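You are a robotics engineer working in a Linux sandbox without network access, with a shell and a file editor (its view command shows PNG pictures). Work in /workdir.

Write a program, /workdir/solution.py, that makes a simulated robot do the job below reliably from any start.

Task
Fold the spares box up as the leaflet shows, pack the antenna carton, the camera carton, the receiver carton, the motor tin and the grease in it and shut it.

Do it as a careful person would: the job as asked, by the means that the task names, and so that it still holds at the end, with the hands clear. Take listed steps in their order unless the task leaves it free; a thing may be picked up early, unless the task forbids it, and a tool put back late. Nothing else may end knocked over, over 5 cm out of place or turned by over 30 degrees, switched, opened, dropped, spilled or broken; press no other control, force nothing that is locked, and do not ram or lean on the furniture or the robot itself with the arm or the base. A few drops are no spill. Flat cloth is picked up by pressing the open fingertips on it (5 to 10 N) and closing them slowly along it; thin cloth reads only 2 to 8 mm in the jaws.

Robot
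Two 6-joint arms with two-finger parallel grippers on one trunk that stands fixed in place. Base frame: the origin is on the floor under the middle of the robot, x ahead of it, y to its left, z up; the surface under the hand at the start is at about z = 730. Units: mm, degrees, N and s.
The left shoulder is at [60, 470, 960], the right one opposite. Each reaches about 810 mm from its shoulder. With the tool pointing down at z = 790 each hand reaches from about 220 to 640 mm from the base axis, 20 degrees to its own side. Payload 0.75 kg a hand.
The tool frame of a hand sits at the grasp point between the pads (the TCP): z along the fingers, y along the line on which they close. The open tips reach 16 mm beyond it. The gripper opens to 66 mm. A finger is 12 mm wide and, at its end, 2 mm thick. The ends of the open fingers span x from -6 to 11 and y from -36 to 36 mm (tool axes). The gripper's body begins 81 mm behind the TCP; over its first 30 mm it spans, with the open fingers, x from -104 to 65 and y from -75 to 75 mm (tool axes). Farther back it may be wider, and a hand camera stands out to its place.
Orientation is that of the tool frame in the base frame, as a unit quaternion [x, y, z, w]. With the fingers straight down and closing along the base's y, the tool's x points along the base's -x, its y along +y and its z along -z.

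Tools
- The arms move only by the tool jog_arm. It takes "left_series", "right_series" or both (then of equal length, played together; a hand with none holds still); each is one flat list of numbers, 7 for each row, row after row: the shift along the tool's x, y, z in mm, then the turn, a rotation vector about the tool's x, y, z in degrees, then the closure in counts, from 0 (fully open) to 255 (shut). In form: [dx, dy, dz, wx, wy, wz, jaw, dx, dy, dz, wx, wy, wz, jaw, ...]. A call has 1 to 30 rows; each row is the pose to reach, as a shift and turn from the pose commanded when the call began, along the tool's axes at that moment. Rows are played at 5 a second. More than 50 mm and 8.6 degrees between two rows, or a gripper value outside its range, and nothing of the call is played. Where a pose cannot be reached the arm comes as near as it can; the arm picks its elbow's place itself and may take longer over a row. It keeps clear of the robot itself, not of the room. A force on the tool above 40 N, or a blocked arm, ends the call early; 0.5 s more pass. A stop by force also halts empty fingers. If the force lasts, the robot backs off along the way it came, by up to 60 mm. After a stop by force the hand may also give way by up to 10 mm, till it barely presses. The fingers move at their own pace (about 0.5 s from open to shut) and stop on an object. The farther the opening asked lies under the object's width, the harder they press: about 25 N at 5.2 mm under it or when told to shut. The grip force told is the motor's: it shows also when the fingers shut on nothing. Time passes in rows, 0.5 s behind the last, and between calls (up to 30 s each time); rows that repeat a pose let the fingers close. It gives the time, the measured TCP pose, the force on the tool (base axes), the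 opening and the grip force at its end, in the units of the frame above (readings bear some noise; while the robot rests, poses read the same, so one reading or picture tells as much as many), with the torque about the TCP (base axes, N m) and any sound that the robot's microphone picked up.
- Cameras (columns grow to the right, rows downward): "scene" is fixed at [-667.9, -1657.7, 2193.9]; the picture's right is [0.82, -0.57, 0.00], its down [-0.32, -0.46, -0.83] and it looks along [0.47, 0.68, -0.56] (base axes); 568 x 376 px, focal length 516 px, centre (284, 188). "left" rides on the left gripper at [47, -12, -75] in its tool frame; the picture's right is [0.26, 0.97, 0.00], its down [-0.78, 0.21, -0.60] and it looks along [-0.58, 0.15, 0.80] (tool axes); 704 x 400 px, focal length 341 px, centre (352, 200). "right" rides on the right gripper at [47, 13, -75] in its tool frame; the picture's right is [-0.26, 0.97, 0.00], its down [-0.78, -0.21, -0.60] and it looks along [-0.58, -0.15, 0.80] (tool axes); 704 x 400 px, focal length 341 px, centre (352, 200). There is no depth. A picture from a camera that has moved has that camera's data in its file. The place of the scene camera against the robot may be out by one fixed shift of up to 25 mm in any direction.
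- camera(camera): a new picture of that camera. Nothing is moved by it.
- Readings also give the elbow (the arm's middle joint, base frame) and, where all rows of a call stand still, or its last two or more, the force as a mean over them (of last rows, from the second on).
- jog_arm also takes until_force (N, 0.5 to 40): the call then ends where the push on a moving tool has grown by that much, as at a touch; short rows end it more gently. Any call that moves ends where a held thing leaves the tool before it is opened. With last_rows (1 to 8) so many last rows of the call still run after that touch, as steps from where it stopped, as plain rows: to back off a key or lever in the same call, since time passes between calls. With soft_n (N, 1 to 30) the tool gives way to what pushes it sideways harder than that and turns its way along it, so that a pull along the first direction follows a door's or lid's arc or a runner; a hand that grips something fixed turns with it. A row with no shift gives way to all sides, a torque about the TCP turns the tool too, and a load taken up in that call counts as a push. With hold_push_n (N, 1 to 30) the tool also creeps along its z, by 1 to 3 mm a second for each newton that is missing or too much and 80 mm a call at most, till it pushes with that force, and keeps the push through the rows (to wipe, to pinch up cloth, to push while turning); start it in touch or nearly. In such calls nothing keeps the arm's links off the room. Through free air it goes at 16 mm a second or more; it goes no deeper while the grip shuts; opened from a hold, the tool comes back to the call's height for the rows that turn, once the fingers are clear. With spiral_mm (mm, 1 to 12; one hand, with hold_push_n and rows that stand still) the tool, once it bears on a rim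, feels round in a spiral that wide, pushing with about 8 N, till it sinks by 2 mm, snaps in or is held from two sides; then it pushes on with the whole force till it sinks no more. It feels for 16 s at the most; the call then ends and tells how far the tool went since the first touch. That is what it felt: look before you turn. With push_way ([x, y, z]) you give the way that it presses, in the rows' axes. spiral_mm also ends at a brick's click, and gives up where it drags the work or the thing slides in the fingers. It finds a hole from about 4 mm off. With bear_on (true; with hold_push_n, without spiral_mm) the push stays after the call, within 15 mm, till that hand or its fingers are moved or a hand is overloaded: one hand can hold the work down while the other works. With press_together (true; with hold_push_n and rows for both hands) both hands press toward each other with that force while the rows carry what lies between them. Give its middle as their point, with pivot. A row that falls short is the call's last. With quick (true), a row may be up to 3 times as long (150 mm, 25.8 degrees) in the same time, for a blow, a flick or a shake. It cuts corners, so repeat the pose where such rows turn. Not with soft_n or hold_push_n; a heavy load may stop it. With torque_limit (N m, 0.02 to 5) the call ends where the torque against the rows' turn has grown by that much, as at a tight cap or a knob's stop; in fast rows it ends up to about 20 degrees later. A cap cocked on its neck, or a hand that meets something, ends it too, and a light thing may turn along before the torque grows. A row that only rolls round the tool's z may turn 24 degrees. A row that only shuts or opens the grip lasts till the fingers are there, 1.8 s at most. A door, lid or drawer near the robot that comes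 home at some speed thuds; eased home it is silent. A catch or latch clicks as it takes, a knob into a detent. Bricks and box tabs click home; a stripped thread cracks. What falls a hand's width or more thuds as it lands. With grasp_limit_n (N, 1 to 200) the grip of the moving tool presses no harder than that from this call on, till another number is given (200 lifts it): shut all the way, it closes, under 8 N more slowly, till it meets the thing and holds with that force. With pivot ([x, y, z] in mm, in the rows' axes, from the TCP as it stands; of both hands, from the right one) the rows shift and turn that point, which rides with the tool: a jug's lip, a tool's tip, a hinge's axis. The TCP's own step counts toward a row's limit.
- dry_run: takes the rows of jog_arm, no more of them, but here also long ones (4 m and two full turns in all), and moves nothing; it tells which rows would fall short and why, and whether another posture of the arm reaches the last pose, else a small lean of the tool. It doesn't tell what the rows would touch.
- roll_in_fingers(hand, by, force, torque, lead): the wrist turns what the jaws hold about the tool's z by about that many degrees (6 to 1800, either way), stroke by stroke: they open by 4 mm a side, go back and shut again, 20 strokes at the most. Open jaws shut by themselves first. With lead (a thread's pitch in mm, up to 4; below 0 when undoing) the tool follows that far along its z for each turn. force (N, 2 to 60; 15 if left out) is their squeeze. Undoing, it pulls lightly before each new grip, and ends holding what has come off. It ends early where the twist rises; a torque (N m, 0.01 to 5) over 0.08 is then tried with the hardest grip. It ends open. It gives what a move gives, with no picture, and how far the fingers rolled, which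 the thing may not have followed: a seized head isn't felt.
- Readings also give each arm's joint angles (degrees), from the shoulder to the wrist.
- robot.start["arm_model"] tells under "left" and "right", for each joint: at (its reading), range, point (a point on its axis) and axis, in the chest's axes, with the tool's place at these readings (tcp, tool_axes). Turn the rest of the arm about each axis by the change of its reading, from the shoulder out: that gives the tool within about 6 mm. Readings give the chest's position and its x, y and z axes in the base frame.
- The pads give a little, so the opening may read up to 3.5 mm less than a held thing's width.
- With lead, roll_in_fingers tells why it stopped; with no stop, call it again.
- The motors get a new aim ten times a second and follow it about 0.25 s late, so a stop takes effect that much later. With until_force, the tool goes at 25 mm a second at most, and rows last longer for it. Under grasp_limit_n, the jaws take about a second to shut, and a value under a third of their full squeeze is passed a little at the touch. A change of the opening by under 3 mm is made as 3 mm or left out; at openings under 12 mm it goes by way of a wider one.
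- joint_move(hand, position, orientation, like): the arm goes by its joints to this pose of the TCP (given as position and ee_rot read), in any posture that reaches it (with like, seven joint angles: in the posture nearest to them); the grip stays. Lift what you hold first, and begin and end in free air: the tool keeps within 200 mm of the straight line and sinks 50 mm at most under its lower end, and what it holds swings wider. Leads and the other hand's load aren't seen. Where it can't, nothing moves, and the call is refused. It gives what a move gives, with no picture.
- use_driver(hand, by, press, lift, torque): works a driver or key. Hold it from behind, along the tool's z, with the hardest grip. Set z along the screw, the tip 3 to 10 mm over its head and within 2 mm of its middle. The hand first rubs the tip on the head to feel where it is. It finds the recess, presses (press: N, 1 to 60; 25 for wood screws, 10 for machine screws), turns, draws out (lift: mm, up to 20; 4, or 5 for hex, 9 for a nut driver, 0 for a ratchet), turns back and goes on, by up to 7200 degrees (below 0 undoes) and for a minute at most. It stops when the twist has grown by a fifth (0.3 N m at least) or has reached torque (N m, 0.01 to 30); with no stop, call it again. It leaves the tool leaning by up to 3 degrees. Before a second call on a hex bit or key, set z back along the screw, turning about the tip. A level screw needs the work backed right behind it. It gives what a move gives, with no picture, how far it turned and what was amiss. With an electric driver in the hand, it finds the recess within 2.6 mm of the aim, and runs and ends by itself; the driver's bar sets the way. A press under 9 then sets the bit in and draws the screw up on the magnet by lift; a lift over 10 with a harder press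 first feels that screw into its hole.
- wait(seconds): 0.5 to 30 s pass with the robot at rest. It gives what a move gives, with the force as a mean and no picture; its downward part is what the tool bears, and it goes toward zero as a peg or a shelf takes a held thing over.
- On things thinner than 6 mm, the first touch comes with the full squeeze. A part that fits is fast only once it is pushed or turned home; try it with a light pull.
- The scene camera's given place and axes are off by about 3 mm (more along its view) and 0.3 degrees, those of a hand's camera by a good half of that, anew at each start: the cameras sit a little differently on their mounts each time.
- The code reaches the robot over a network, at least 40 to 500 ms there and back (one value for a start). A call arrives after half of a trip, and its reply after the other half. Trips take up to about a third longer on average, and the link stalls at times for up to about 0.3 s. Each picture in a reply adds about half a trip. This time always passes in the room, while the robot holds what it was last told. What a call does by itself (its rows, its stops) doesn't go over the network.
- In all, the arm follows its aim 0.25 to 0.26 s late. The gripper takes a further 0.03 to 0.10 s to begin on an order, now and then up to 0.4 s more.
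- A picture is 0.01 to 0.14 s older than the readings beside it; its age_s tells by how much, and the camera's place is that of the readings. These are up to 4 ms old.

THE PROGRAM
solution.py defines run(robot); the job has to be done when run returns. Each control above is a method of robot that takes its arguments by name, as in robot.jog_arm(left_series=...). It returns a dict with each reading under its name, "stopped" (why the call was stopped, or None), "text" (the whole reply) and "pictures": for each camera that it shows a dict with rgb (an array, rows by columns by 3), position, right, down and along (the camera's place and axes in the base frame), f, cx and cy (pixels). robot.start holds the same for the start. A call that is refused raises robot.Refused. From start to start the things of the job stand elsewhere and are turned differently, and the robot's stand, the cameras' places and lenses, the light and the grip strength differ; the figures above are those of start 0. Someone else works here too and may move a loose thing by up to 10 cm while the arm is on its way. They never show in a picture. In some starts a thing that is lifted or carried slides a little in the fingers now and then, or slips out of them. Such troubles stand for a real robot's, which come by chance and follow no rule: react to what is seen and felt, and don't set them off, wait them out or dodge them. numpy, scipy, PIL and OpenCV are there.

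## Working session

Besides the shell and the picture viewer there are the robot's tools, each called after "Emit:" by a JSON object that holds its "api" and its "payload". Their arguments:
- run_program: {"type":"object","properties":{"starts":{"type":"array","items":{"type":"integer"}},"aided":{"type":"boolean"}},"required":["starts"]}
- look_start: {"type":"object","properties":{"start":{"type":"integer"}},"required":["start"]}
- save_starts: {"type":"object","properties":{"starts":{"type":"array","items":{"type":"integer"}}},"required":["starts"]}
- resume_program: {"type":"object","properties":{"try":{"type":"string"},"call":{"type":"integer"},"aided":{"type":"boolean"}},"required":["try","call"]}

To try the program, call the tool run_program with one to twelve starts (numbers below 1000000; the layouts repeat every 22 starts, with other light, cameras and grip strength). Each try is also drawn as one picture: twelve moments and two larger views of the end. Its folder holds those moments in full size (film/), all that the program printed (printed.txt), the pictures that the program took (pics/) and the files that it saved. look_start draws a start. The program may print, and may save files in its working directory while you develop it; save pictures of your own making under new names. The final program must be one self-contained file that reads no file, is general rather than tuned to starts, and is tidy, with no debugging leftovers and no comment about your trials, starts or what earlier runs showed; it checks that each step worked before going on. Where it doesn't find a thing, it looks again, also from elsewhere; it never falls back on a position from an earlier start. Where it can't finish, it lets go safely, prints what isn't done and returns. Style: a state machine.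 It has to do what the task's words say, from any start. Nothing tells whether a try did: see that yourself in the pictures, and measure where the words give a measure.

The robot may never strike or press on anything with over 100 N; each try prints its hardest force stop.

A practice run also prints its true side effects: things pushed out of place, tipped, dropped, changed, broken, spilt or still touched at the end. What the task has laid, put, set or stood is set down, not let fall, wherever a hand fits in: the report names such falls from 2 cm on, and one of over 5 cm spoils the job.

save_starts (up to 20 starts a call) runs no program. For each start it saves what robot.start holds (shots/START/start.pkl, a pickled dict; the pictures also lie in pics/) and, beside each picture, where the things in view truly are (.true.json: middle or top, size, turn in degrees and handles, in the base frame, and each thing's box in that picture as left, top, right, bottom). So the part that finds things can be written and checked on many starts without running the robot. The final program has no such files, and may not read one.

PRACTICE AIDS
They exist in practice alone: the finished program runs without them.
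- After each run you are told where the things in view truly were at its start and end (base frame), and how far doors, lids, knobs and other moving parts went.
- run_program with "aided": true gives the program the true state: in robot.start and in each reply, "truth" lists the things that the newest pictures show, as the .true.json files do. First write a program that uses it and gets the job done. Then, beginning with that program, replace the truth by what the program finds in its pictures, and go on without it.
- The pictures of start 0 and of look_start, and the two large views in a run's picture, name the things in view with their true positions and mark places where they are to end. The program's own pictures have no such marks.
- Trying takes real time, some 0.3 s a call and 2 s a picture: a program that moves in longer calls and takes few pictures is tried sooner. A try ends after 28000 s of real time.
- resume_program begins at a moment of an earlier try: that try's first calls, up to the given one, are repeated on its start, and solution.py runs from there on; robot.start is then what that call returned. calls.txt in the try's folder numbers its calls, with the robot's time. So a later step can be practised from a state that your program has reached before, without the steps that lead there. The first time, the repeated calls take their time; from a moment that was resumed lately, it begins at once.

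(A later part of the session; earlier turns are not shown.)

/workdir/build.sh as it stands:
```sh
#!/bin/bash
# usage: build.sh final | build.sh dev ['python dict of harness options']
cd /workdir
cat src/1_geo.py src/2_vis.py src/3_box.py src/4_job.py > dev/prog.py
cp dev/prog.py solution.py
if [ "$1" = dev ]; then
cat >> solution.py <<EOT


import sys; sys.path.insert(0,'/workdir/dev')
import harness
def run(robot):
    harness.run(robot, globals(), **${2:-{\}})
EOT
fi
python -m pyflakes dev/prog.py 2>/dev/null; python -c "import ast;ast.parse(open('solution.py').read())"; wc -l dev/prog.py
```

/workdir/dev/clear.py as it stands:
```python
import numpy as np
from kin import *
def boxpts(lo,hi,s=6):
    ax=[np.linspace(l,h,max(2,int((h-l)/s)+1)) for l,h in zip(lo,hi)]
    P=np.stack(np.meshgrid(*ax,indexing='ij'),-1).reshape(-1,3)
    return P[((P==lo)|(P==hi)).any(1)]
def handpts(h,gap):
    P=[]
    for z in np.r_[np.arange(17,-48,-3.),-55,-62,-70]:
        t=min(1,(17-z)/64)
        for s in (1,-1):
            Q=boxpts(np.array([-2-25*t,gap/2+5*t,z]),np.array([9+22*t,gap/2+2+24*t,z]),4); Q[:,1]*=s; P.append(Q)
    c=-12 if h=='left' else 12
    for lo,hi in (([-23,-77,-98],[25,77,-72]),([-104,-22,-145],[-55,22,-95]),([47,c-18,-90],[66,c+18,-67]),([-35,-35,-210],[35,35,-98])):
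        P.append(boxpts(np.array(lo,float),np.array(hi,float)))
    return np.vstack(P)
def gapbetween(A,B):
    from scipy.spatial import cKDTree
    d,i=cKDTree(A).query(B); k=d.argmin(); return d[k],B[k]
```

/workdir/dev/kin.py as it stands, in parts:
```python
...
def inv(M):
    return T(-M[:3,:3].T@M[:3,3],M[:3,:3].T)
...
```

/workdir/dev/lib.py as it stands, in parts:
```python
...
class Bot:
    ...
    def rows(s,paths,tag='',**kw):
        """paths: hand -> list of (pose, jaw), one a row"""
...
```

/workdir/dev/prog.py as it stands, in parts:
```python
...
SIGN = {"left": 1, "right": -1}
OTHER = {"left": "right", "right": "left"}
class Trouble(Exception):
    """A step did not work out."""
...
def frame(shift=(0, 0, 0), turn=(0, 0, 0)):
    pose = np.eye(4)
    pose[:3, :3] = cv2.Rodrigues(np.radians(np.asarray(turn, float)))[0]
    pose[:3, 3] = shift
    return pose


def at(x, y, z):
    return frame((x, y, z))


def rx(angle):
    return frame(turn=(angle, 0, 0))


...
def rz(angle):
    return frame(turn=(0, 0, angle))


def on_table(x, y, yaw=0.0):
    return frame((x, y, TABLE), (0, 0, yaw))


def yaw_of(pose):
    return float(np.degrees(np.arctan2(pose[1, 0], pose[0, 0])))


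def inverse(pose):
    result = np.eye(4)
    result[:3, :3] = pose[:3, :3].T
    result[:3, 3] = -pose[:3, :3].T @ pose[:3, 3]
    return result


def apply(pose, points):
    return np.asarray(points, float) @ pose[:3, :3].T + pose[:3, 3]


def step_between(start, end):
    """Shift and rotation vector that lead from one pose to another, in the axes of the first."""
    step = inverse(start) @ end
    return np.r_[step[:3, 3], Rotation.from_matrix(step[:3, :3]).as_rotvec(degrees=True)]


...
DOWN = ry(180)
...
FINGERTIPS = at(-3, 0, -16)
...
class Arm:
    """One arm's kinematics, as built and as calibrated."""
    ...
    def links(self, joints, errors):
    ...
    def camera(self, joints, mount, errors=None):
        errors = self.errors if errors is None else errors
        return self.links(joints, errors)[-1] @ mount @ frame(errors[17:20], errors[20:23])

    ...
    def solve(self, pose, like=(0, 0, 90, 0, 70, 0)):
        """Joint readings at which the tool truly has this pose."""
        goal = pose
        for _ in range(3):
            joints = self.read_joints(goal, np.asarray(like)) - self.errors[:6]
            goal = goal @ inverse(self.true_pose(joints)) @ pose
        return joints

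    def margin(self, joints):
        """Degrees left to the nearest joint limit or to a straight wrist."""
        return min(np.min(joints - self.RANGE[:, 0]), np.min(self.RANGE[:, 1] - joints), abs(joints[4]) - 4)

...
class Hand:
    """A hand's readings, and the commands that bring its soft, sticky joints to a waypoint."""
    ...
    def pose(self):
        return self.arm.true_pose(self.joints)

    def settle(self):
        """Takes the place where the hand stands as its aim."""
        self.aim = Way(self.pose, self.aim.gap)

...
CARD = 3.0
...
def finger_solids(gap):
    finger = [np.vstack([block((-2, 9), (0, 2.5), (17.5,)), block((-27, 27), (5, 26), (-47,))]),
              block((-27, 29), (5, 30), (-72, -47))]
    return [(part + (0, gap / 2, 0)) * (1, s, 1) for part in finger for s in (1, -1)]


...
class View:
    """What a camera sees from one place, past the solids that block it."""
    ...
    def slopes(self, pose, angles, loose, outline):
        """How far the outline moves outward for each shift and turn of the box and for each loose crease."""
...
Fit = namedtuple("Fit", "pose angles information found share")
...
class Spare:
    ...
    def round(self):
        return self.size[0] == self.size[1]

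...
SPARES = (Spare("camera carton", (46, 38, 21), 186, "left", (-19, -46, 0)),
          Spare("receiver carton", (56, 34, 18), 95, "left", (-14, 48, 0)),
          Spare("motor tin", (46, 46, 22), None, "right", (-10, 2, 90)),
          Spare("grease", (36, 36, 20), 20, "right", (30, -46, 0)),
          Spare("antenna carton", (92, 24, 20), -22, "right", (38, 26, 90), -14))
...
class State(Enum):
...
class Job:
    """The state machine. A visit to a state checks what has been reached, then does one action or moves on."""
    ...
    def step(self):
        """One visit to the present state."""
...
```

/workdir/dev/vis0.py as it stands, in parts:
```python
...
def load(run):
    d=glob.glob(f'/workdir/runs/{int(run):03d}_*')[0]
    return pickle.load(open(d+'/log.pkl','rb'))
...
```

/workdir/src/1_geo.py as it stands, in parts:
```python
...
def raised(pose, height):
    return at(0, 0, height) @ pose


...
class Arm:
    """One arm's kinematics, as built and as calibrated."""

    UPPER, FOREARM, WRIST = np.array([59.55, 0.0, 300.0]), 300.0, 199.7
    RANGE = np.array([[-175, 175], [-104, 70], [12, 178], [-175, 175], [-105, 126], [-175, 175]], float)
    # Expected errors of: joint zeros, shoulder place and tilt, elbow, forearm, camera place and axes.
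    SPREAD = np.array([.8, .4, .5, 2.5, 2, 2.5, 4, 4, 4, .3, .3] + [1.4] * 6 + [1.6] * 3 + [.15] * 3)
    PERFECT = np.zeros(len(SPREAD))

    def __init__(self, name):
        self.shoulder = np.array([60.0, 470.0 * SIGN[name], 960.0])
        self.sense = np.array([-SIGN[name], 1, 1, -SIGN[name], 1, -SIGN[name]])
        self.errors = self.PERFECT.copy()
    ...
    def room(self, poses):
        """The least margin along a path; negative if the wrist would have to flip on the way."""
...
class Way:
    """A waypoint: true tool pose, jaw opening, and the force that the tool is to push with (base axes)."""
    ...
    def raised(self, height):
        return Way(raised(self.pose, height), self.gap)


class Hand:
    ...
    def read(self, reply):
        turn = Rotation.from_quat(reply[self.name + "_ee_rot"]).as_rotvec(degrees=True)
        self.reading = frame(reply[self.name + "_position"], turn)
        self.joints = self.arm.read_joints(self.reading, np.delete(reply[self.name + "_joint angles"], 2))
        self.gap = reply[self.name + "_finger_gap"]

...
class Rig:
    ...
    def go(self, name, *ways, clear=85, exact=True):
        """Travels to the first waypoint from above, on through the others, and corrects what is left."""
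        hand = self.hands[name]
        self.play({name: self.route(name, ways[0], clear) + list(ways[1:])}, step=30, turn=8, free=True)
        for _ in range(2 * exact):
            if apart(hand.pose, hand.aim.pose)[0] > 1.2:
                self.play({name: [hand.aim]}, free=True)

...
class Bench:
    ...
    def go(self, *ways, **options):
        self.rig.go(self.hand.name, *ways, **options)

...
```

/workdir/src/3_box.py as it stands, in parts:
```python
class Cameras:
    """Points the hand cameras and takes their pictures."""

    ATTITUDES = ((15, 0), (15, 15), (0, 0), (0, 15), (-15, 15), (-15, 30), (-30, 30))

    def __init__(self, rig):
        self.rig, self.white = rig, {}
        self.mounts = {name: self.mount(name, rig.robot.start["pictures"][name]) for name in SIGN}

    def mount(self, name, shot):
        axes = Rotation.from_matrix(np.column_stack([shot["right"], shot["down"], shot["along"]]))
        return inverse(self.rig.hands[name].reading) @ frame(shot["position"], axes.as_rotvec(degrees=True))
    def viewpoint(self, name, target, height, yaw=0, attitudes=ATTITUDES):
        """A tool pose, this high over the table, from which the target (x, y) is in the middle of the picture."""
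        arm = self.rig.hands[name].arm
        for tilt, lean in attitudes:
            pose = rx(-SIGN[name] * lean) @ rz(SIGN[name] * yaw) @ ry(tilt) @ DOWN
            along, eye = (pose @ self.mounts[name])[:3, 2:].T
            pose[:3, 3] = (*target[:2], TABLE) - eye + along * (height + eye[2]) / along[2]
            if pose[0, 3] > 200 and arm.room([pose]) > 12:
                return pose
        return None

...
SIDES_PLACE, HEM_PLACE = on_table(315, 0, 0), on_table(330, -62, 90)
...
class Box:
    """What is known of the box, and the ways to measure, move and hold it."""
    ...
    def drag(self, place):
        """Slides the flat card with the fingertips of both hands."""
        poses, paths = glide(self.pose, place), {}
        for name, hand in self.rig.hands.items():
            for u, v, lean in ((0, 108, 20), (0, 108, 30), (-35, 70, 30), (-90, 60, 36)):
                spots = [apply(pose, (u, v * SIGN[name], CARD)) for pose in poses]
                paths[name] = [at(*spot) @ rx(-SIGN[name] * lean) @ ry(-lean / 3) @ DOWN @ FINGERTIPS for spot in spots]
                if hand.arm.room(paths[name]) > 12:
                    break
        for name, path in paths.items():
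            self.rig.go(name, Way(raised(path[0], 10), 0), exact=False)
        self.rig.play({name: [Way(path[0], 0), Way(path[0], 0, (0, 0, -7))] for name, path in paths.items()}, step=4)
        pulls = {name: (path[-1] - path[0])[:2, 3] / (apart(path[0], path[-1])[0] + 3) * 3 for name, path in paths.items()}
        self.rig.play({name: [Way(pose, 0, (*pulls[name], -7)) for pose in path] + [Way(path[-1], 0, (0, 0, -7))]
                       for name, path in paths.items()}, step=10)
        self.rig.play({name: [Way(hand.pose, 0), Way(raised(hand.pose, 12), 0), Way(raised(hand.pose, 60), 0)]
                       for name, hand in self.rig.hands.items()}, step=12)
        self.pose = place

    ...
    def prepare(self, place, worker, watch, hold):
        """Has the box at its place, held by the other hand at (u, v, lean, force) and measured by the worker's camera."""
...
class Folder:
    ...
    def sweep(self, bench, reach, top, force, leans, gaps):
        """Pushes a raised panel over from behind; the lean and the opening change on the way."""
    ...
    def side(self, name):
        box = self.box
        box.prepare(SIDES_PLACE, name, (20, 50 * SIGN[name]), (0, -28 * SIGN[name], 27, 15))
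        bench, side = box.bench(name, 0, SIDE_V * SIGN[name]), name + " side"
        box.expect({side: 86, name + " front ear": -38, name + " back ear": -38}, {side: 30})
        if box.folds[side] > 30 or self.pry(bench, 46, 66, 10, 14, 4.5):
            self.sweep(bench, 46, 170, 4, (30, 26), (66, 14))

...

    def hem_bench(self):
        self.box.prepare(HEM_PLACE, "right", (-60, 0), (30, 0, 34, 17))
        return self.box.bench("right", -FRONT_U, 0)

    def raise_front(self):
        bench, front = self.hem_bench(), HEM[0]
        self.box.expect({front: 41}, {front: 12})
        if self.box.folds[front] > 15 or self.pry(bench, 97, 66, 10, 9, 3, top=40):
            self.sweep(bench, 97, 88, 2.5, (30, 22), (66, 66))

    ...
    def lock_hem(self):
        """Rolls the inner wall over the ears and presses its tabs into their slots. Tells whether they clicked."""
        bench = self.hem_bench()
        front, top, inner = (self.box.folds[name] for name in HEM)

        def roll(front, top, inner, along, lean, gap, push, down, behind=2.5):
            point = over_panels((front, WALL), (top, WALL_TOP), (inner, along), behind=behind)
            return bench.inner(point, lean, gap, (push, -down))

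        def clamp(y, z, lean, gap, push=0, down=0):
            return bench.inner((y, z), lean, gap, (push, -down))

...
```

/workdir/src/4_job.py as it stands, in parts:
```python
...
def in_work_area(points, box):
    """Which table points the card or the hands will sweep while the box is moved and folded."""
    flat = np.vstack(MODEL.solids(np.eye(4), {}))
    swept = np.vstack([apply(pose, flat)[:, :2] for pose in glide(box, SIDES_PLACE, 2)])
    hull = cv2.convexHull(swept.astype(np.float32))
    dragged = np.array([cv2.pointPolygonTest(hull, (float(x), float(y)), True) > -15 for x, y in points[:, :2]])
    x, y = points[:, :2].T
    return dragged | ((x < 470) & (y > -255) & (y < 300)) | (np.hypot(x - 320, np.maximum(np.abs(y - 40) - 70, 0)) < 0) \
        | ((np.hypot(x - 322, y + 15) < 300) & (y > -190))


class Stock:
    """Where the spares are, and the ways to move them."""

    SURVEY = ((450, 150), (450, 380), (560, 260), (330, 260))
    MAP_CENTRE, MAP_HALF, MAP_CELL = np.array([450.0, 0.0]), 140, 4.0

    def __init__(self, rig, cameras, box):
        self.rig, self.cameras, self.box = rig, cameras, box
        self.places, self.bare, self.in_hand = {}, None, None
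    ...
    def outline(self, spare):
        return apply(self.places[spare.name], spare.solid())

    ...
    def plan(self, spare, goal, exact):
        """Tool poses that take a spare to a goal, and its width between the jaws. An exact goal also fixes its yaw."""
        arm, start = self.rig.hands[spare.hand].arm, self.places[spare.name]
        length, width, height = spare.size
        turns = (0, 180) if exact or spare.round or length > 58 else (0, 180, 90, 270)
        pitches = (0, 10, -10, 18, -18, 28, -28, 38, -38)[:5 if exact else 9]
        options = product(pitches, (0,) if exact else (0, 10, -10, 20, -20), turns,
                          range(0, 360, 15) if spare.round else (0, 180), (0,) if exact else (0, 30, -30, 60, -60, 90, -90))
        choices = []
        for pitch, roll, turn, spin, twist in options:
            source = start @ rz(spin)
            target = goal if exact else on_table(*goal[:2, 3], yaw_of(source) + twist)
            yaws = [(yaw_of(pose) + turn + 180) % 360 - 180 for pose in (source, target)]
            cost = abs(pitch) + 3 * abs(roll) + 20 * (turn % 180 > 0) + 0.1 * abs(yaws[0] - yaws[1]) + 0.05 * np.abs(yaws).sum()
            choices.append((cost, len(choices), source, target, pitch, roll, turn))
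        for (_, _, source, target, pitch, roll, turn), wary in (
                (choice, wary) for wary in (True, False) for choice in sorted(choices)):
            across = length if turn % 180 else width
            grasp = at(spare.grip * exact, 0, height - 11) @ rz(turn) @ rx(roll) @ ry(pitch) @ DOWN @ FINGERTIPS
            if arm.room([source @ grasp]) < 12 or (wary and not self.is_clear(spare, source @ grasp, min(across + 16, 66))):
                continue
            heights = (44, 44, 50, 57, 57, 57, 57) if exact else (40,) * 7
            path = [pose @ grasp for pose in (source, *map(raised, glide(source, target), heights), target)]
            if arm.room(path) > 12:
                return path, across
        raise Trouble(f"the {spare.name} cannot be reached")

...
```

```bash
cd /workdir; python - <<'EOF'
import json,pickle
t=json.load(open('shots/0/pics/000_scene.true.json'))
print(type(t), t.keys() if isinstance(t,dict) else '')
th=t if isinstance(t,list) else [v for v in t.values() if isinstance(v,list)][0]
for x in th: print({k:v for k,v in x.items() if k in('name','centre','top','size','yaw')})
s=pickle.load(open('shots/0/start.pkl','rb')); print(s.keys())
EOF
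```

```text
<class 'dict'> dict_keys(['time_s', 'things'])
{'name': 'spares box', 'centre': [375.0, 87.0, 731.0], 'size': [173.0, 123.0, 3.0], 'yaw': -68.0}
{'name': 'antenna carton', 'centre': [629.0, -168.0, 740.0], 'size': [92.0, 24.0, 20.0], 'yaw': -55.0}
{'name': 'spares box inside', 'top': [377.0, 87.0, 733.0], 'size': [146.0, 86.0], 'yaw': -68.0}
{'name': 'camera carton', 'centre': [567.0, 302.0, 740.0], 'size': [46.0, 38.0, 21.0], 'yaw': 47.0}
{'name': 'receiver carton', 'centre': [573.0, 422.0, 739.0], 'size': [56.0, 34.0, 18.0], 'yaw': 50.0}
{'name': 'motor tin', 'centre': [317.0, -136.0, 741.0], 'size': [46.0, 46.0, 22.0], 'yaw': 135.0}
{'name': 'grease', 'centre': [564.0, -16.0, 740.0], 'size': [36.0, 36.0, 20.0], 'yaw': 156.0}
{'name': 'spares box left back ear', 'centre': [413.0, 219.0, 731.0]}
{'name': 'spares box left side', 'centre': [335.0, 188.0, 731.0]}
{'name': 'spares box left lid wing', 'centre': [494.0, 239.0, 731.0]}
{'name': 'spares box left front ear', 'centre': [255.0, 156.0, 731.0]}
{'name': 'spares box back wall', 'centre': [454.0, 118.0, 731.0]}
{'name': 'spares box lid', 'centre': [527.0, 147.0, 731.0]}
{'name': 'spares box front wall', 'centre': [297.0, 56.0, 731.0]}
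{'name': 'spares box lid flap', 'centre': [597.0, 174.0, 731.0]}
{'name': 'spares box wall top', 'centre': [273.0, 46.0, 731.0]}
dict_keys(['stopped', 'text', 't', 'left_position', 'left_ee_rot', 'left_wrist_force', 'left_moment', 'left_finger_gap', 'left_grasp_force', 'left_joint angles', 'left_elbow', 'right_position', 'right_ee_rot', 'right_wrist_force', 'right_moment', 'right_finger_gap', 'right_grasp_force', 'right_joint angles', 'right_elbow', 'chest position', 'chest axes', 'pictures', 'arm_model'])
```

```bash
cd /workdir
cat > dev/dry.py <<'EOF'
import sys,json,pickle,time,numpy as np,cv2
sys.path.insert(0,'/workdir/dev')
import prog as P
from prog import *
from clear import handpts
from scipy.spatial import cKDTree
from functools import lru_cache
@lru_cache(None)
def hp(h,g): return handpts(h,g)[::3]
def armpts(hand):
    ch=hand.arm.links(hand.joints,hand.arm.errors); e,w=ch[2][:3,3],ch[4][:3,3]
    return np.array([e+(w-e)*t for t in np.linspace(0,1,15)])
def things(n):
    T={}
    for c in ('left','right','scene'):
        for t in json.load(open(f'/workdir/shots/{n}/pics/000_{c}.true.json'))['things']: T[t['name']]=t
    return T
class Robot:
    class Refused(Exception): pass
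def dry(n,verbose=False,until=None):
    T=things(n); robot=Robot(); robot.start=pickle.load(open(f'/workdir/shots/{n}/start.pkl','rb'))
    job=Job(robot); rig=job.rig; box=job.box; stock=job.stock
    true_box=on_table(*T['spares box']['centre'][:2],T['spares box']['yaw']+90)
    true={s.name:on_table(*T[s.name]['centre'][:2],T[s.name]['yaw']) for s in SPARES if s.name in T}
    worst={}; rows=[0,0,0]
    def where():
        f=sys._getframe(); names=[]
        while f: 
            if f.f_code.co_filename.endswith('prog.py') and f.f_code.co_name not in('run','step','play','send','<genexpr>','<lambda>'): names.append(f.f_code.co_name)
            f=f.f_back
        return '/'.join(names[::-1][:4])
    def note(kind,val,lim,w):
        if val<lim and val<worst.get((kind,w),1e9): worst[(kind,w)]=val
    def check(w,moving):
        pts={h:apply(rig.hands[h].pose,hp(h,int(rig.hands[h].gap/4)*4)) for h in SIGN}
        if np.linalg.norm(rig.hands['left'].pose[:3,3]-rig.hands['right'].pose[:3,3])<420:
            note('hh',cKDTree(pts['left']).query(pts['right'],distance_upper_bound=30)[0].min(),16,w)
            for h in SIGN: note('arm',cKDTree(armpts(rig.hands[h])).query(pts[OTHER[h]])[0].min()-35,16,w)
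        for h in moving:
            p=pts[h]; body=p[np.linalg.norm(p-rig.hands[h].pose[:3,3],axis=1)>45]
            note('table',body[:,2].min()-730,10,w)
            note('plate',np.max([p[:,0]-170,p[:,2]-833],0).min(),8,w)
            note('margin',rig.hands[h].arm.margin(rig.hands[h].joints),6,w)
            low=p[p[:,2]<760]
            for s in SPARES:
                if s.name in true and len(low) and not ('take' in w or 'move' in w or 'shut' in w):
                    q=np.abs(apply(inverse(true[s.name]),low)-(0,0,s.size[2]/2))-np.array(s.size)/2
                    note('item',q.max(1).min(),8,w)
            for k,t in T.items():
                if 'tray' in k and 'centre' in t and len(low):
                    q=np.abs(apply(inverse(frame(t['centre'],(0,0,t['yaw']))),low))-np.array(t['size'])/2
                    note('tray',q.max(1).min(),8,w)
    def commands(self,start,ways):
        j=self.arm.solve(start.pose,self.joints); out=[]
        for way in ways:
            j2=self.arm.solve(way.pose,j)
            if self.arm.margin(j2)<0.5: raise Trouble(f'{self.name} cannot reach {way.pose[:3,3].round()} {j2.round()} in {where()}')
            note('jump',-np.abs(j2-j).max(),-30,where())
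            j=j2; out.append((j,way.gap))
        return out
    Hand.commands=commands
    def send(hands,rs,options):
        w=where(); rows[0]+=len(rs); rows[1]+=1+(len(rs)-1)//30
        for r in rs:
            for hand,(j,g) in zip(hands,r):
                hand.joints=j; hand.gap=max(g,6 if 'flatten' in w else 2)
                if stock.in_hand and stock.in_hand[0].hand==hand.name: hand.gap=stock.in_hand[1]-1
            check(w,[h.name for h in hands])
        if 'lock_hem' in w: rig.heard='click'
    rig.send=send
    def swing(name,pose):
        h=rig.hands[name]; h.joints=h.arm.solve(pose); h.settle()
    rig.swing=swing
    class Pic: pass
    def take(name):
        rows[2]+=1; p=Pic(); h=rig.hands[name]; p.camera=h.pose@job.cameras.mounts[name]; p.centre=np.array([352,200]); return p
    job.cameras.take=take
    P.search=lambda *a: true_box
    P.align=lambda *a: Fit(true_box,{},None,200,1.0)
    P.calibrate=lambda arms,s,pose: (true_box,0)
    P.measure=lambda pic,pose,guesses,moved: Fit(pose,guesses[0],None,200,1.0)
    def spot(pic,spare):
        q=apply(inverse(pic.camera),true[spare.name][:3,3]); return true[spare.name] if q[2]>0 and abs(q[0]/q[2])<0.95 and abs(q[1]/q[2])<0.53 else None
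    stock.spot=spot
    def bare(pics,centre,half,cell):
        st=np.arange(-half,half+1)*cell; x,y=np.meshgrid(centre[0]+st,centre[1]+st,indexing='ij'); ok=(x>260)&(x<720)&(np.abs(y)<560)
        pts=np.stack([x,y,x*0+730],-1)
        for k,t in T.items():
            if 'centre' in t and 'size' in t and 'spares box' not in k:
                q=np.abs(apply(inverse(on_table(*t['centre'][:2],t['yaw'])),pts))[...,:2]-np.array(t['size'][:2])/2
                ok&=q.max(-1)>8
        ok&=~((x<450)&(y<-275)&(y>-450)); ok&=~(x>610)|(y<-200)
        return ok.astype(np.uint8)
    P.bare_table=bare
    move0=stock.move; locate0=stock.locate; pend=[]
    def move(spare,goal,exact):
        pend.append((spare,goal,exact)); move0(spare,goal,exact)
    plan0=stock.plan; last={}
    def plan(spare,goal,exact):
        t=time.time(); r=plan0(spare,goal,exact); last['end']=r[0][-1]@inverse(r[0][0])@stock.places[spare.name]; last['t']=time.time()-t; last['r']=r; return r
    def locate(spare):
        if pend and stock.places.get(spare.name) is pend[-1][1]:
            g=last['r'][0]
            if verbose: print(f'   {spare.name:16}',true[spare.name][:2,3].round(),'->',last['end'][:2,3].round(),'tool z',g[0][:3,2].round(2),'yaw',round(yaw_of(g[0]@DOWN)),round(yaw_of(g[-1]@DOWN)),f"{last['t']:.1f}s")
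            true[spare.name]=last['end']
        locate0(spare)
    stock.move,stock.locate,stock.plan=move,locate,plan
    while job.state not in (State.DONE,until) and sum(job.troubles.values())<3 and max(job.visits.values(),default=0)<18:
        job.step()
    print(n,job.state.name,dict((k.name,v) for k,v in job.visits.items()) if verbose else job.visits[State.CLEAR],'rows,calls,pics',rows,'time',round(rows[0]*0.2+rows[1]*1.0+rows[2]*1))
    for (k,w),v in worst.items(): print(f'    {k} {v:.0f} {w}')
if __name__=='__main__':
    for n in sys.argv[1:]: dry(int(n),len(sys.argv)==2)
EOF
time python dev/dry.py 0
```

```text
Trouble while trying to make room for folding: the antenna carton cannot be reached
Trouble while trying to make room for folding: the antenna carton cannot be reached
Trouble while trying to make room for folding: the antenna carton cannot be reached
0 CLEAR {'CALIBRATE': 1, 'CLEAR': 3} rows,calls,pics [303, 25, 21] time 107
real	0m4.475s
user	0m4.584s
sys	0m0.036s
```

```bash
cd /workdir/dev; python - <<'EOF'
from prog import *
a=Arm('right'); s=on_table(629,-168,-55)
for roll in (-20,-10,10,20):
  for turn in (0,180):
    g=at(0,0,9)@rz(turn)@rx(roll)@DOWN@FINGERTIPS
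    j=a.solve(s@g); print(roll,turn,j.round(),a.margin(j))
EOF
```

```text
-20 0 [ 28.  80.  11.  -2. 108.  83.] -10.230569737370104
-20 180 [ 27.  61.  50.   3.  49. -99.] 8.74591711713714
-10 0 [28. 79. 11. -1. 99. 83.] -9.490289328562639
-10 180 [ 28.  80.  11.   1.  79. -97.] -9.57949205796153
10 0 [27. 80. 11.  1. 79. 82.] -9.57845114212067
10 180 [ 29.  79.  11.  -1.  99. -96.] -9.491025378177312
20 0 [27. 61. 50.  4. 49. 80.] 8.515379450453992
20 180 [ 29.  80.  11.  -2. 108. -96.] -10.231914893468968
```

```bash
cd /workdir; sed -i 's/\[-104, 70\], \[12, 178\]/[-104, 70], [18, 178]/' src/1_geo.py; sed -i 's/if arm.room(\[source @ grasp\]) < 12/if arm.room([source @ grasp]) < 6/; s/if arm.room(path) > 12/if arm.room(path) > 6/' src/4_job.py; ./build.sh final; time python dev/dry.py 0
```

```text
1613 dev/prog.py
   antenna carton   [ 629. -168.] -> [ 522. -464.] tool z [ 0.28  0.2  -0.94] yaw -55 -55 0.2s
   motor tin        [ 317. -136.] -> [ 506. -360.] tool z [ 0. -0. -1.] yaw 0 0 0.4s
   grease           [564. -16.] -> [ 498. -272.] tool z [ 0.57  0.22 -0.79] yaw 21 -9 1.3s
Trouble while trying to fold the sides up: left cannot reach [225.  70. 829.] [ 67.  16. 129. 140.   3. -69.] in sides/side/prepare/bring
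Trouble while letting go: left cannot reach [218.  89. 833.] [ 66.  13. 134. 149.   4. -78.] in recover/let_go
Trouble while letting go: left cannot reach [218.  89. 833.] [ 66.  13. 134. 149.   4. -78.] in recover/let_go
Trouble while letting go: left cannot reach [218.  89. 833.] [ 66.  13. 134. 149.   4. -78.] in recover/let_go
Trouble while trying to fold the sides up: right cannot reach [225. -70. 841.] [ 67.  14. 129.  96.   2. -25.] in sides/inspect/look
Trouble while letting go: left cannot reach [218.  89. 833.] [ 66.  13. 134. 149.   4. -78.] in recover/let_go
Trouble while letting go: left cannot reach [218.  89. 833.] [ 66.  13. 134. 149.   4. -78.] in recover/let_go
Trouble while letting go: left cannot reach [218.  89. 833.] [ 66.  13. 134. 149.   4. -78.] in recover/let_go
Trouble while trying to fold the sides up: right cannot reach [225. -70. 841.] [ 67.  14. 129.  96.   2. -25.] in sides/inspect/look
Trouble while letting go: left cannot reach [218.  89. 833.] [ 66.  13. 134. 149.   4. -78.] in recover/let_go
Trouble while letting go: left cannot reach [218.  89. 833.] [ 66.  13. 134. 149.   4. -78.] in recover/let_go
Trouble while letting go: left cannot reach [218.  89. 833.] [ 66.  13. 134. 149.   4. -78.] in recover/let_go
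0 SIDES {'CALIBRATE': 1, 'CLEAR': 4, 'SIDES': 3} rows,calls,pics [610, 63, 28] time 213
    margin 2 sides/side/prepare/bring
    plate -27 sides/side/prepare/bring
real	0m7.154s
user	0m7.317s
sys	0m0.040s
```

```bash
cd /workdir; wc -l src/*; python - <<'EOF'
s=open('src/3_box.py').read()
old=s[s.index("            for u, v, lean in ((0, 108, 20)"):s.index("        for name, path in paths.items():\n            self.rig.go(name, Way(raised(path[0], 10)")]
new='''            choices = [[at(*apply(pose, (u, v * SIGN[name], CARD))) @ rx(-SIGN[name] * lean) @ DOWN @ FINGERTIPS
                        for pose in poses] for (u, v), lean in product(((0, 108), (-35, 75)), (10, 20, 30, 38))]
            paths[name] = max(choices, key=lambda path, arm=hand.arm: min(arm.room(path), 14))
'''
s=s.replace(old,new)
open('src/3_box.py','w').write(s)
EOF
./build.sh final; time python dev/dry.py 0
```

```text
  398 src/1_geo.py
  392 src/2_vis.py
  450 src/3_box.py
  373 src/4_job.py
 1613 total
1611 dev/prog.py
   antenna carton   [ 629. -168.] -> [ 522. -464.] tool z [ 0.28  0.2  -0.94] yaw -55 -55 0.3s
   motor tin        [ 317. -136.] -> [ 506. -360.] tool z [ 0. -0. -1.] yaw 0 0 0.4s
   grease           [564. -16.] -> [ 498. -272.] tool z [ 0.57  0.22 -0.79] yaw 21 -9 1.4s
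   camera carton    [567. 302.] -> [376. -47.] tool z [-0.12 -0.13 -0.98] yaw 47 90 0.0s
   receiver carton  [573. 422.] -> [282. -42.] tool z [ 0.  0. -1.] yaw 50 90 0.0s
   motor tin        [ 506. -360.] -> [328. -38.] tool z [ 0.  0. -1.] yaw 0 0 0.0s
   grease           [ 498. -272.] -> [376.   2.] tool z [-0. -0. -1.] yaw -84 -90 0.0s
   antenna carton   [ 522. -464.] -> [304.  10.] tool z [ 0. -0. -1.] yaw -55 0 0.0s
0 DONE {'CALIBRATE': 1, 'CLEAR': 4, 'SIDES': 3, 'EARS': 7, 'HEM': 4, 'FLAP': 2, 'WINGS': 3, 'PACK': 6, 'SHUT': 3} rows,calls,pics [3305, 310, 65] time 1036
    hh 10 ears/ear
    hh 10 ears/flatten_back_ear
    plate 7 ears/ear
    hh 0 hem/lock_hem
    hh 16 flap/flap/pry/go
    hh 15 wings/wing/sweep
    table 7 shut/shut/go/go
real	0m14.474s
user	0m14.612s
sys	0m0.060s
```

```bash
cd /workdir; python - <<'EOF'
s=open('src/4_job.py').read()
old=s[s.index("    return dragged | ((x < 470)"):s.index("class Stock:")]
s=s.replace(old,'''    return dragged | ((x < 470) & (y > -255) & (y < 300)) | ((np.hypot(x - 322, y + 15) < 300) & (y > -190))


''')
open('src/4_job.py','w').write(s)
s=open('src/3_box.py').read()
s=s.replace("(0, -28 * SIGN[name], 27, 15)","(0, -30 * SIGN[name], 27, 15)")
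s=s.replace('''    def hem_bench(self):
        self.box.prepare(HEM_PLACE, "right", (-60, 0), (30, 0, 34, 17))''','''    def hem_bench(self, held_at=30):
        self.box.prepare(HEM_PLACE, "right", (-60, 0), (held_at, 0, 35, 17))''')
s=s.replace('''        bench = self.hem_bench()
        front, top, inner''','''        bench = self.hem_bench(46)
        front, top, inner''')
s=s.replace("self.sweep(bench, 97, 88, 2.5, (30, 22), (66, 66))","self.sweep(bench, 97, 88, 2.5, (30, 22), (40, 40))")
open('src/3_box.py','w').write(s)
EOF
./build.sh final
cat > dev/post.py <<'EOF'
import sys,pickle,numpy as np
sys.path.insert(0,'/workdir/dev')
from prog import *
from dry import things,Robot
from clear import handpts
def setup(n):
    T=things(n); r=Robot(); r.start=pickle.load(open(f'/workdir/shots/{n}/start.pkl','rb')); job=Job(r)
    return job,on_table(*T['spares box']['centre'][:2],T['spares box']['yaw']+90)
N=23
def jac(f):
    f0=f(np.zeros(N)); return np.array([(f(np.eye(N)[i]*0.01)-f0)/0.01 for i in range(N)]).T
def info(job,box,name,post):
    u,height,yaw,tilt,lean=post; arm=job.rig.hands[name].arm; m=job.cameras.mounts[name]
    att=[(tilt-l,lean+k) for l,k in product((0,12,24),(0,12,24))]
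    pose=job.cameras.viewpoint(name,apply(box,(u,0,0)),height,yaw,att)
    if pose is None: return None
    p=apply(pose,handpts(name,66)[::5])
    if p[:,2].min()<775 or np.max([p[:,0]-170,p[:,2]-833],0).min()<15: return 'bad'
    j=arm.solve(pose); v=View(pose@m,(340.6,np.array([351.5,199.5]),(400,704)),[apply(pose,s) for s in finger_solids(66)])
    o=v.outline(box,{})
    if len(o[0])<60: return None
    S=v.slopes(box,{},[],o); I=S.T@S*0.25/0.4
    fl=np.diag([.3,.3,.3,.05,.05,.05])**2; W=I@np.linalg.inv(np.eye(6)+fl@I)
    bic=inverse(pose@m)@box
    J=np.zeros((6,3+N)); J[:,3:]=jac(lambda e:step_between(arm.camera(j,m,e)@bic,box))
    for i in range(3): J[:,i]=step_between(box,on_table(*(np.r_[box[:2,3],yaw_of(box)]+0.01*np.eye(3)[i])))/0.01
    return J.T@W@J
def targets(job,name):
    arm=job.rig.hands[name].arm; m=job.cameras.mounts[name]; s=SIGN[name]; out=[]
    W=[(315,s*140,10,0),(315,s*90,28,0),(373,s*60,0,s*-90),(257,s*60,0,s*90),(257,s*100,0,s*170),(330,-120 if s<0 else 190,5,0),(330,-60 if s<0 else 60,45,0),(376,-47,0,80),(290,-20,0,0),(520,s*350,0,0),(300,s*120,13,0)]
    for x,y,lean,yaw in W:
        pose=at(x,y,740)@rx(-s*lean)@rz(yaw)@DOWN@FINGERTIPS; j=arm.solve(pose)
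        vp=job.cameras.viewpoint(name,(x+15,y*0.6 if x<500 else y),190); jv=arm.solve(vp); pc=apply(inverse(vp@m),(x,y,730))
        def f(e):
            c=arm.camera(jv,m,e); g=apply(c,pc); g=c[:3,3]+(g-c[:3,3])*(c[2,3]-730)/(c[2,3]-g[2])
            return apply(arm.links(j,e)[-1],(3,0,16))-g
        out.append(jac(f))
    return np.array(out)
prior=np.diag(np.r_[1e-4*np.ones(3),Arm.SPREAD**-2.0])
def score(H,Tg):
    C=np.linalg.inv(prior+H)[3:,3:]; return np.sqrt(np.einsum('nij,jk,nik->ni',Tg,C,Tg))
if __name__=='__main__':
    cases=[]
    for n in (0,3,8,11,17):
        job,box=setup(n)
        for name in SIGN: cases.append((job,box,name,targets(job,name)))
    base=[info(j,b,n,(40,300,0,15,0)) for j,b,n,_ in cases]
    cur=[b.copy() for b in base]
    for post in Box.POSTURES:
        for i,(j,b,n,_) in enumerate(cases):
            H=info(j,b,n,post)
            if H is None or isinstance(H,str): print('skip',post,i,H)
            else: cur[i]+=H
    for i,c in enumerate(cases): print(c[2],c[1][:2,3],np.linalg.norm(score(cur[i],c[3]),axis=1).round(1))
    rng=np.random.default_rng(0); cand=[]
    for k in range(260):
        post=(int(rng.choice([-60,0,60,130,190])),int(rng.choice([70,100,140,200])),int(rng.choice([0,0,0,-40,40,-80,80,-120,120,-160,160])),int(rng.choice([-15,0,15,30])),int(rng.choice([-10,0,15,30,45])))
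        Hs=[info(j,b,n,post) for j,b,n,_ in cases]
        if any(isinstance(H,str) for H in Hs): continue
        cand.append((post,[0 if H is None else H for H in Hs]))
    print(len(cand)); cur=base
    for k in range(8):
        sc=[np.mean([(score(cur[i]+Hs[i],c[3])**2).sum(1).mean() for i,c in enumerate(cases)]) for _,Hs in cand]
        post,Hs=cand[int(np.argmin(sc))]; cur=[a+b for a,b in zip(cur,Hs)]; print(post,np.sqrt(min(sc)).round(2),[int(np.ndim(H)>0) for H in Hs])
    for i,c in enumerate(cases): print(c[2],c[1][:2,3],np.linalg.norm(score(cur[i],c[3]),axis=1).round(1))
EOF
time python dev/post.py
```

```text
1610 dev/prog.pyTraceback (most recent call last):
  File "/workdir/dev/post.py", line 46, in <module>
    for name in SIGN: cases.append((job,box,name,targets(job,name)))
                                                 ~~~~~~~^^^^^^^^^^
  File "/workdir/dev/post.py", line 33, in targets
    vp=job.cameras.viewpoint(name,(x+15,y*0.6 if x<500 else y),190); jv=arm.solve(vp); pc=apply(inverse(vp@m),(x,y,730))
                                                                        ~~~~~~~~~^^^^
  File "/workdir/dev/prog.py", line 171, in solve
    joints = self.read_joints(goal, np.asarray(like)) - self.errors[:6]
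             ~~~~~~~~~~~~~~~~^^^^^^^^^^^^^^^^^^^^^^^^
  File "/workdir/dev/prog.py", line 153, in read_joints
    wrist = pose[:3, 3] - self.WRIST * pose[:3, 2] - self.shoulder
            ~~~~^^^^^^^
TypeError: 'NoneType' object is not subscriptable

real	0m0.422s
user	0m0.549s
sys	0m0.040s
```

```bash
cd /workdir; sed -i 's/if pose\[0, 3\] > 200 and arm.room/if pose[0, 3] > 180 and arm.room/; s/ATTITUDES = ((15, 0), (15, 15), (0, 0), (0, 15), (-15, 15), (-15, 30), (-30, 30))/ATTITUDES = ((15, 0), (15, 15), (30, 0), (30, 15), (0, 0), (0, 15), (-15, 15), (-15, 30), (-30, 30))/' src/3_box.py; ./build.sh final; time python dev/post.py
```

```text
1610 dev/prog.py
left [375.  87.] [0.9 1.  0.9 0.9 1.  0.9 1.  1.1 0.9 1.  0.9]
right [375.  87.] [1.2 1.3 0.9 1.  1.1 1.1 1.4 0.9 0.9 1.4 1.2]
left [361. 155.] [0.9 1.  0.9 0.9 0.9 0.9 1.  1.2 1.  0.9 0.9]
right [361. 155.] [1.2 1.3 0.9 1.  1.1 1.1 1.5 0.9 0.9 1.3 1.2]
left [304. 112.] [0.9 0.9 0.8 0.9 0.9 0.9 1.  1.1 0.9 1.1 0.9]
right [304. 112.] [1.2 1.3 0.9 1.  1.  1.1 1.4 0.9 0.9 1.4 1.2]
left [328.  70.] [0.9 1.  0.8 0.9 0.9 1.  1.  1.  0.9 1.2 0.9]
right [328.  70.] [1.  1.  0.8 0.9 0.9 0.9 1.1 0.8 0.9 1.2 1. ]
left [323.   7.] [0.9 1.  0.9 0.9 0.9 1.  1.1 1.  0.9 1.1 0.9]
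right [323.   7.] [0.9 1.  0.8 0.9 0.9 0.9 1.1 0.8 0.8 1.2 0.9]
196
(60, 100, 160, 15, 45) 2.11 [1, 1, 1, 1, 1, 1, 1, 1, 1, 1]
(-60, 140, 160, 30, -10) 1.36 [1, 1, 1, 1, 1, 1, 1, 1, 1, 1]
(130, 100, 0, -15, 30) 1.08 [1, 1, 1, 1, 1, 1, 1, 1, 1, 1]
(-60, 100, 0, 30, 45) 0.88 [1, 1, 1, 1, 1, 1, 1, 1, 1, 1]
(190, 200, -40, -15, 15) 0.74 [1, 1, 1, 1, 1, 1, 1, 1, 1, 1]
(-60, 100, -120, 0, 30) 0.67 [1, 1, 1, 1, 1, 1, 1, 1, 1, 1]
(190, 100, -40, 0, 0) 0.62 [1, 1, 1, 1, 1, 1, 1, 1, 1, 1]
(190, 200, 40, 30, 45) 0.57 [1, 1, 1, 1, 1, 1, 1, 1, 1, 1]
left [375.  87.] [0.6 0.6 0.5 0.6 0.6 0.6 0.6 0.7 0.6 0.5 0.6]
right [375.  87.] [0.6 0.6 0.5 0.6 0.6 0.6 0.7 0.5 0.5 0.7 0.6]
left [361. 155.] [0.6 0.6 0.6 0.6 0.6 0.6 0.7 0.7 0.6 0.5 0.6]
right [361. 155.] [0.6 0.7 0.5 0.6 0.6 0.6 0.7 0.6 0.6 0.7 0.6]
left [304. 112.] [0.5 0.5 0.5 0.5 0.5 0.5 0.6 0.6 0.6 0.5 0.5]
right [304. 112.] [0.6 0.7 0.6 0.6 0.6 0.6 0.7 0.6 0.6 0.7 0.6]
left [328.  70.] [0.5 0.5 0.5 0.5 0.5 0.5 0.6 0.6 0.5 0.6 0.5]
right [328.  70.] [0.5 0.6 0.5 0.5 0.5 0.5 0.6 0.5 0.5 0.6 0.5]
left [323.   7.] [0.5 0.6 0.5 0.5 0.5 0.6 0.6 0.6 0.6 0.6 0.5]
right [323.   7.] [0.5 0.6 0.5 0.5 0.5 0.5 0.6 0.5 0.5 0.7 0.5]
real	0m18.925s
user	0m18.849s
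sys	0m0.272s
```

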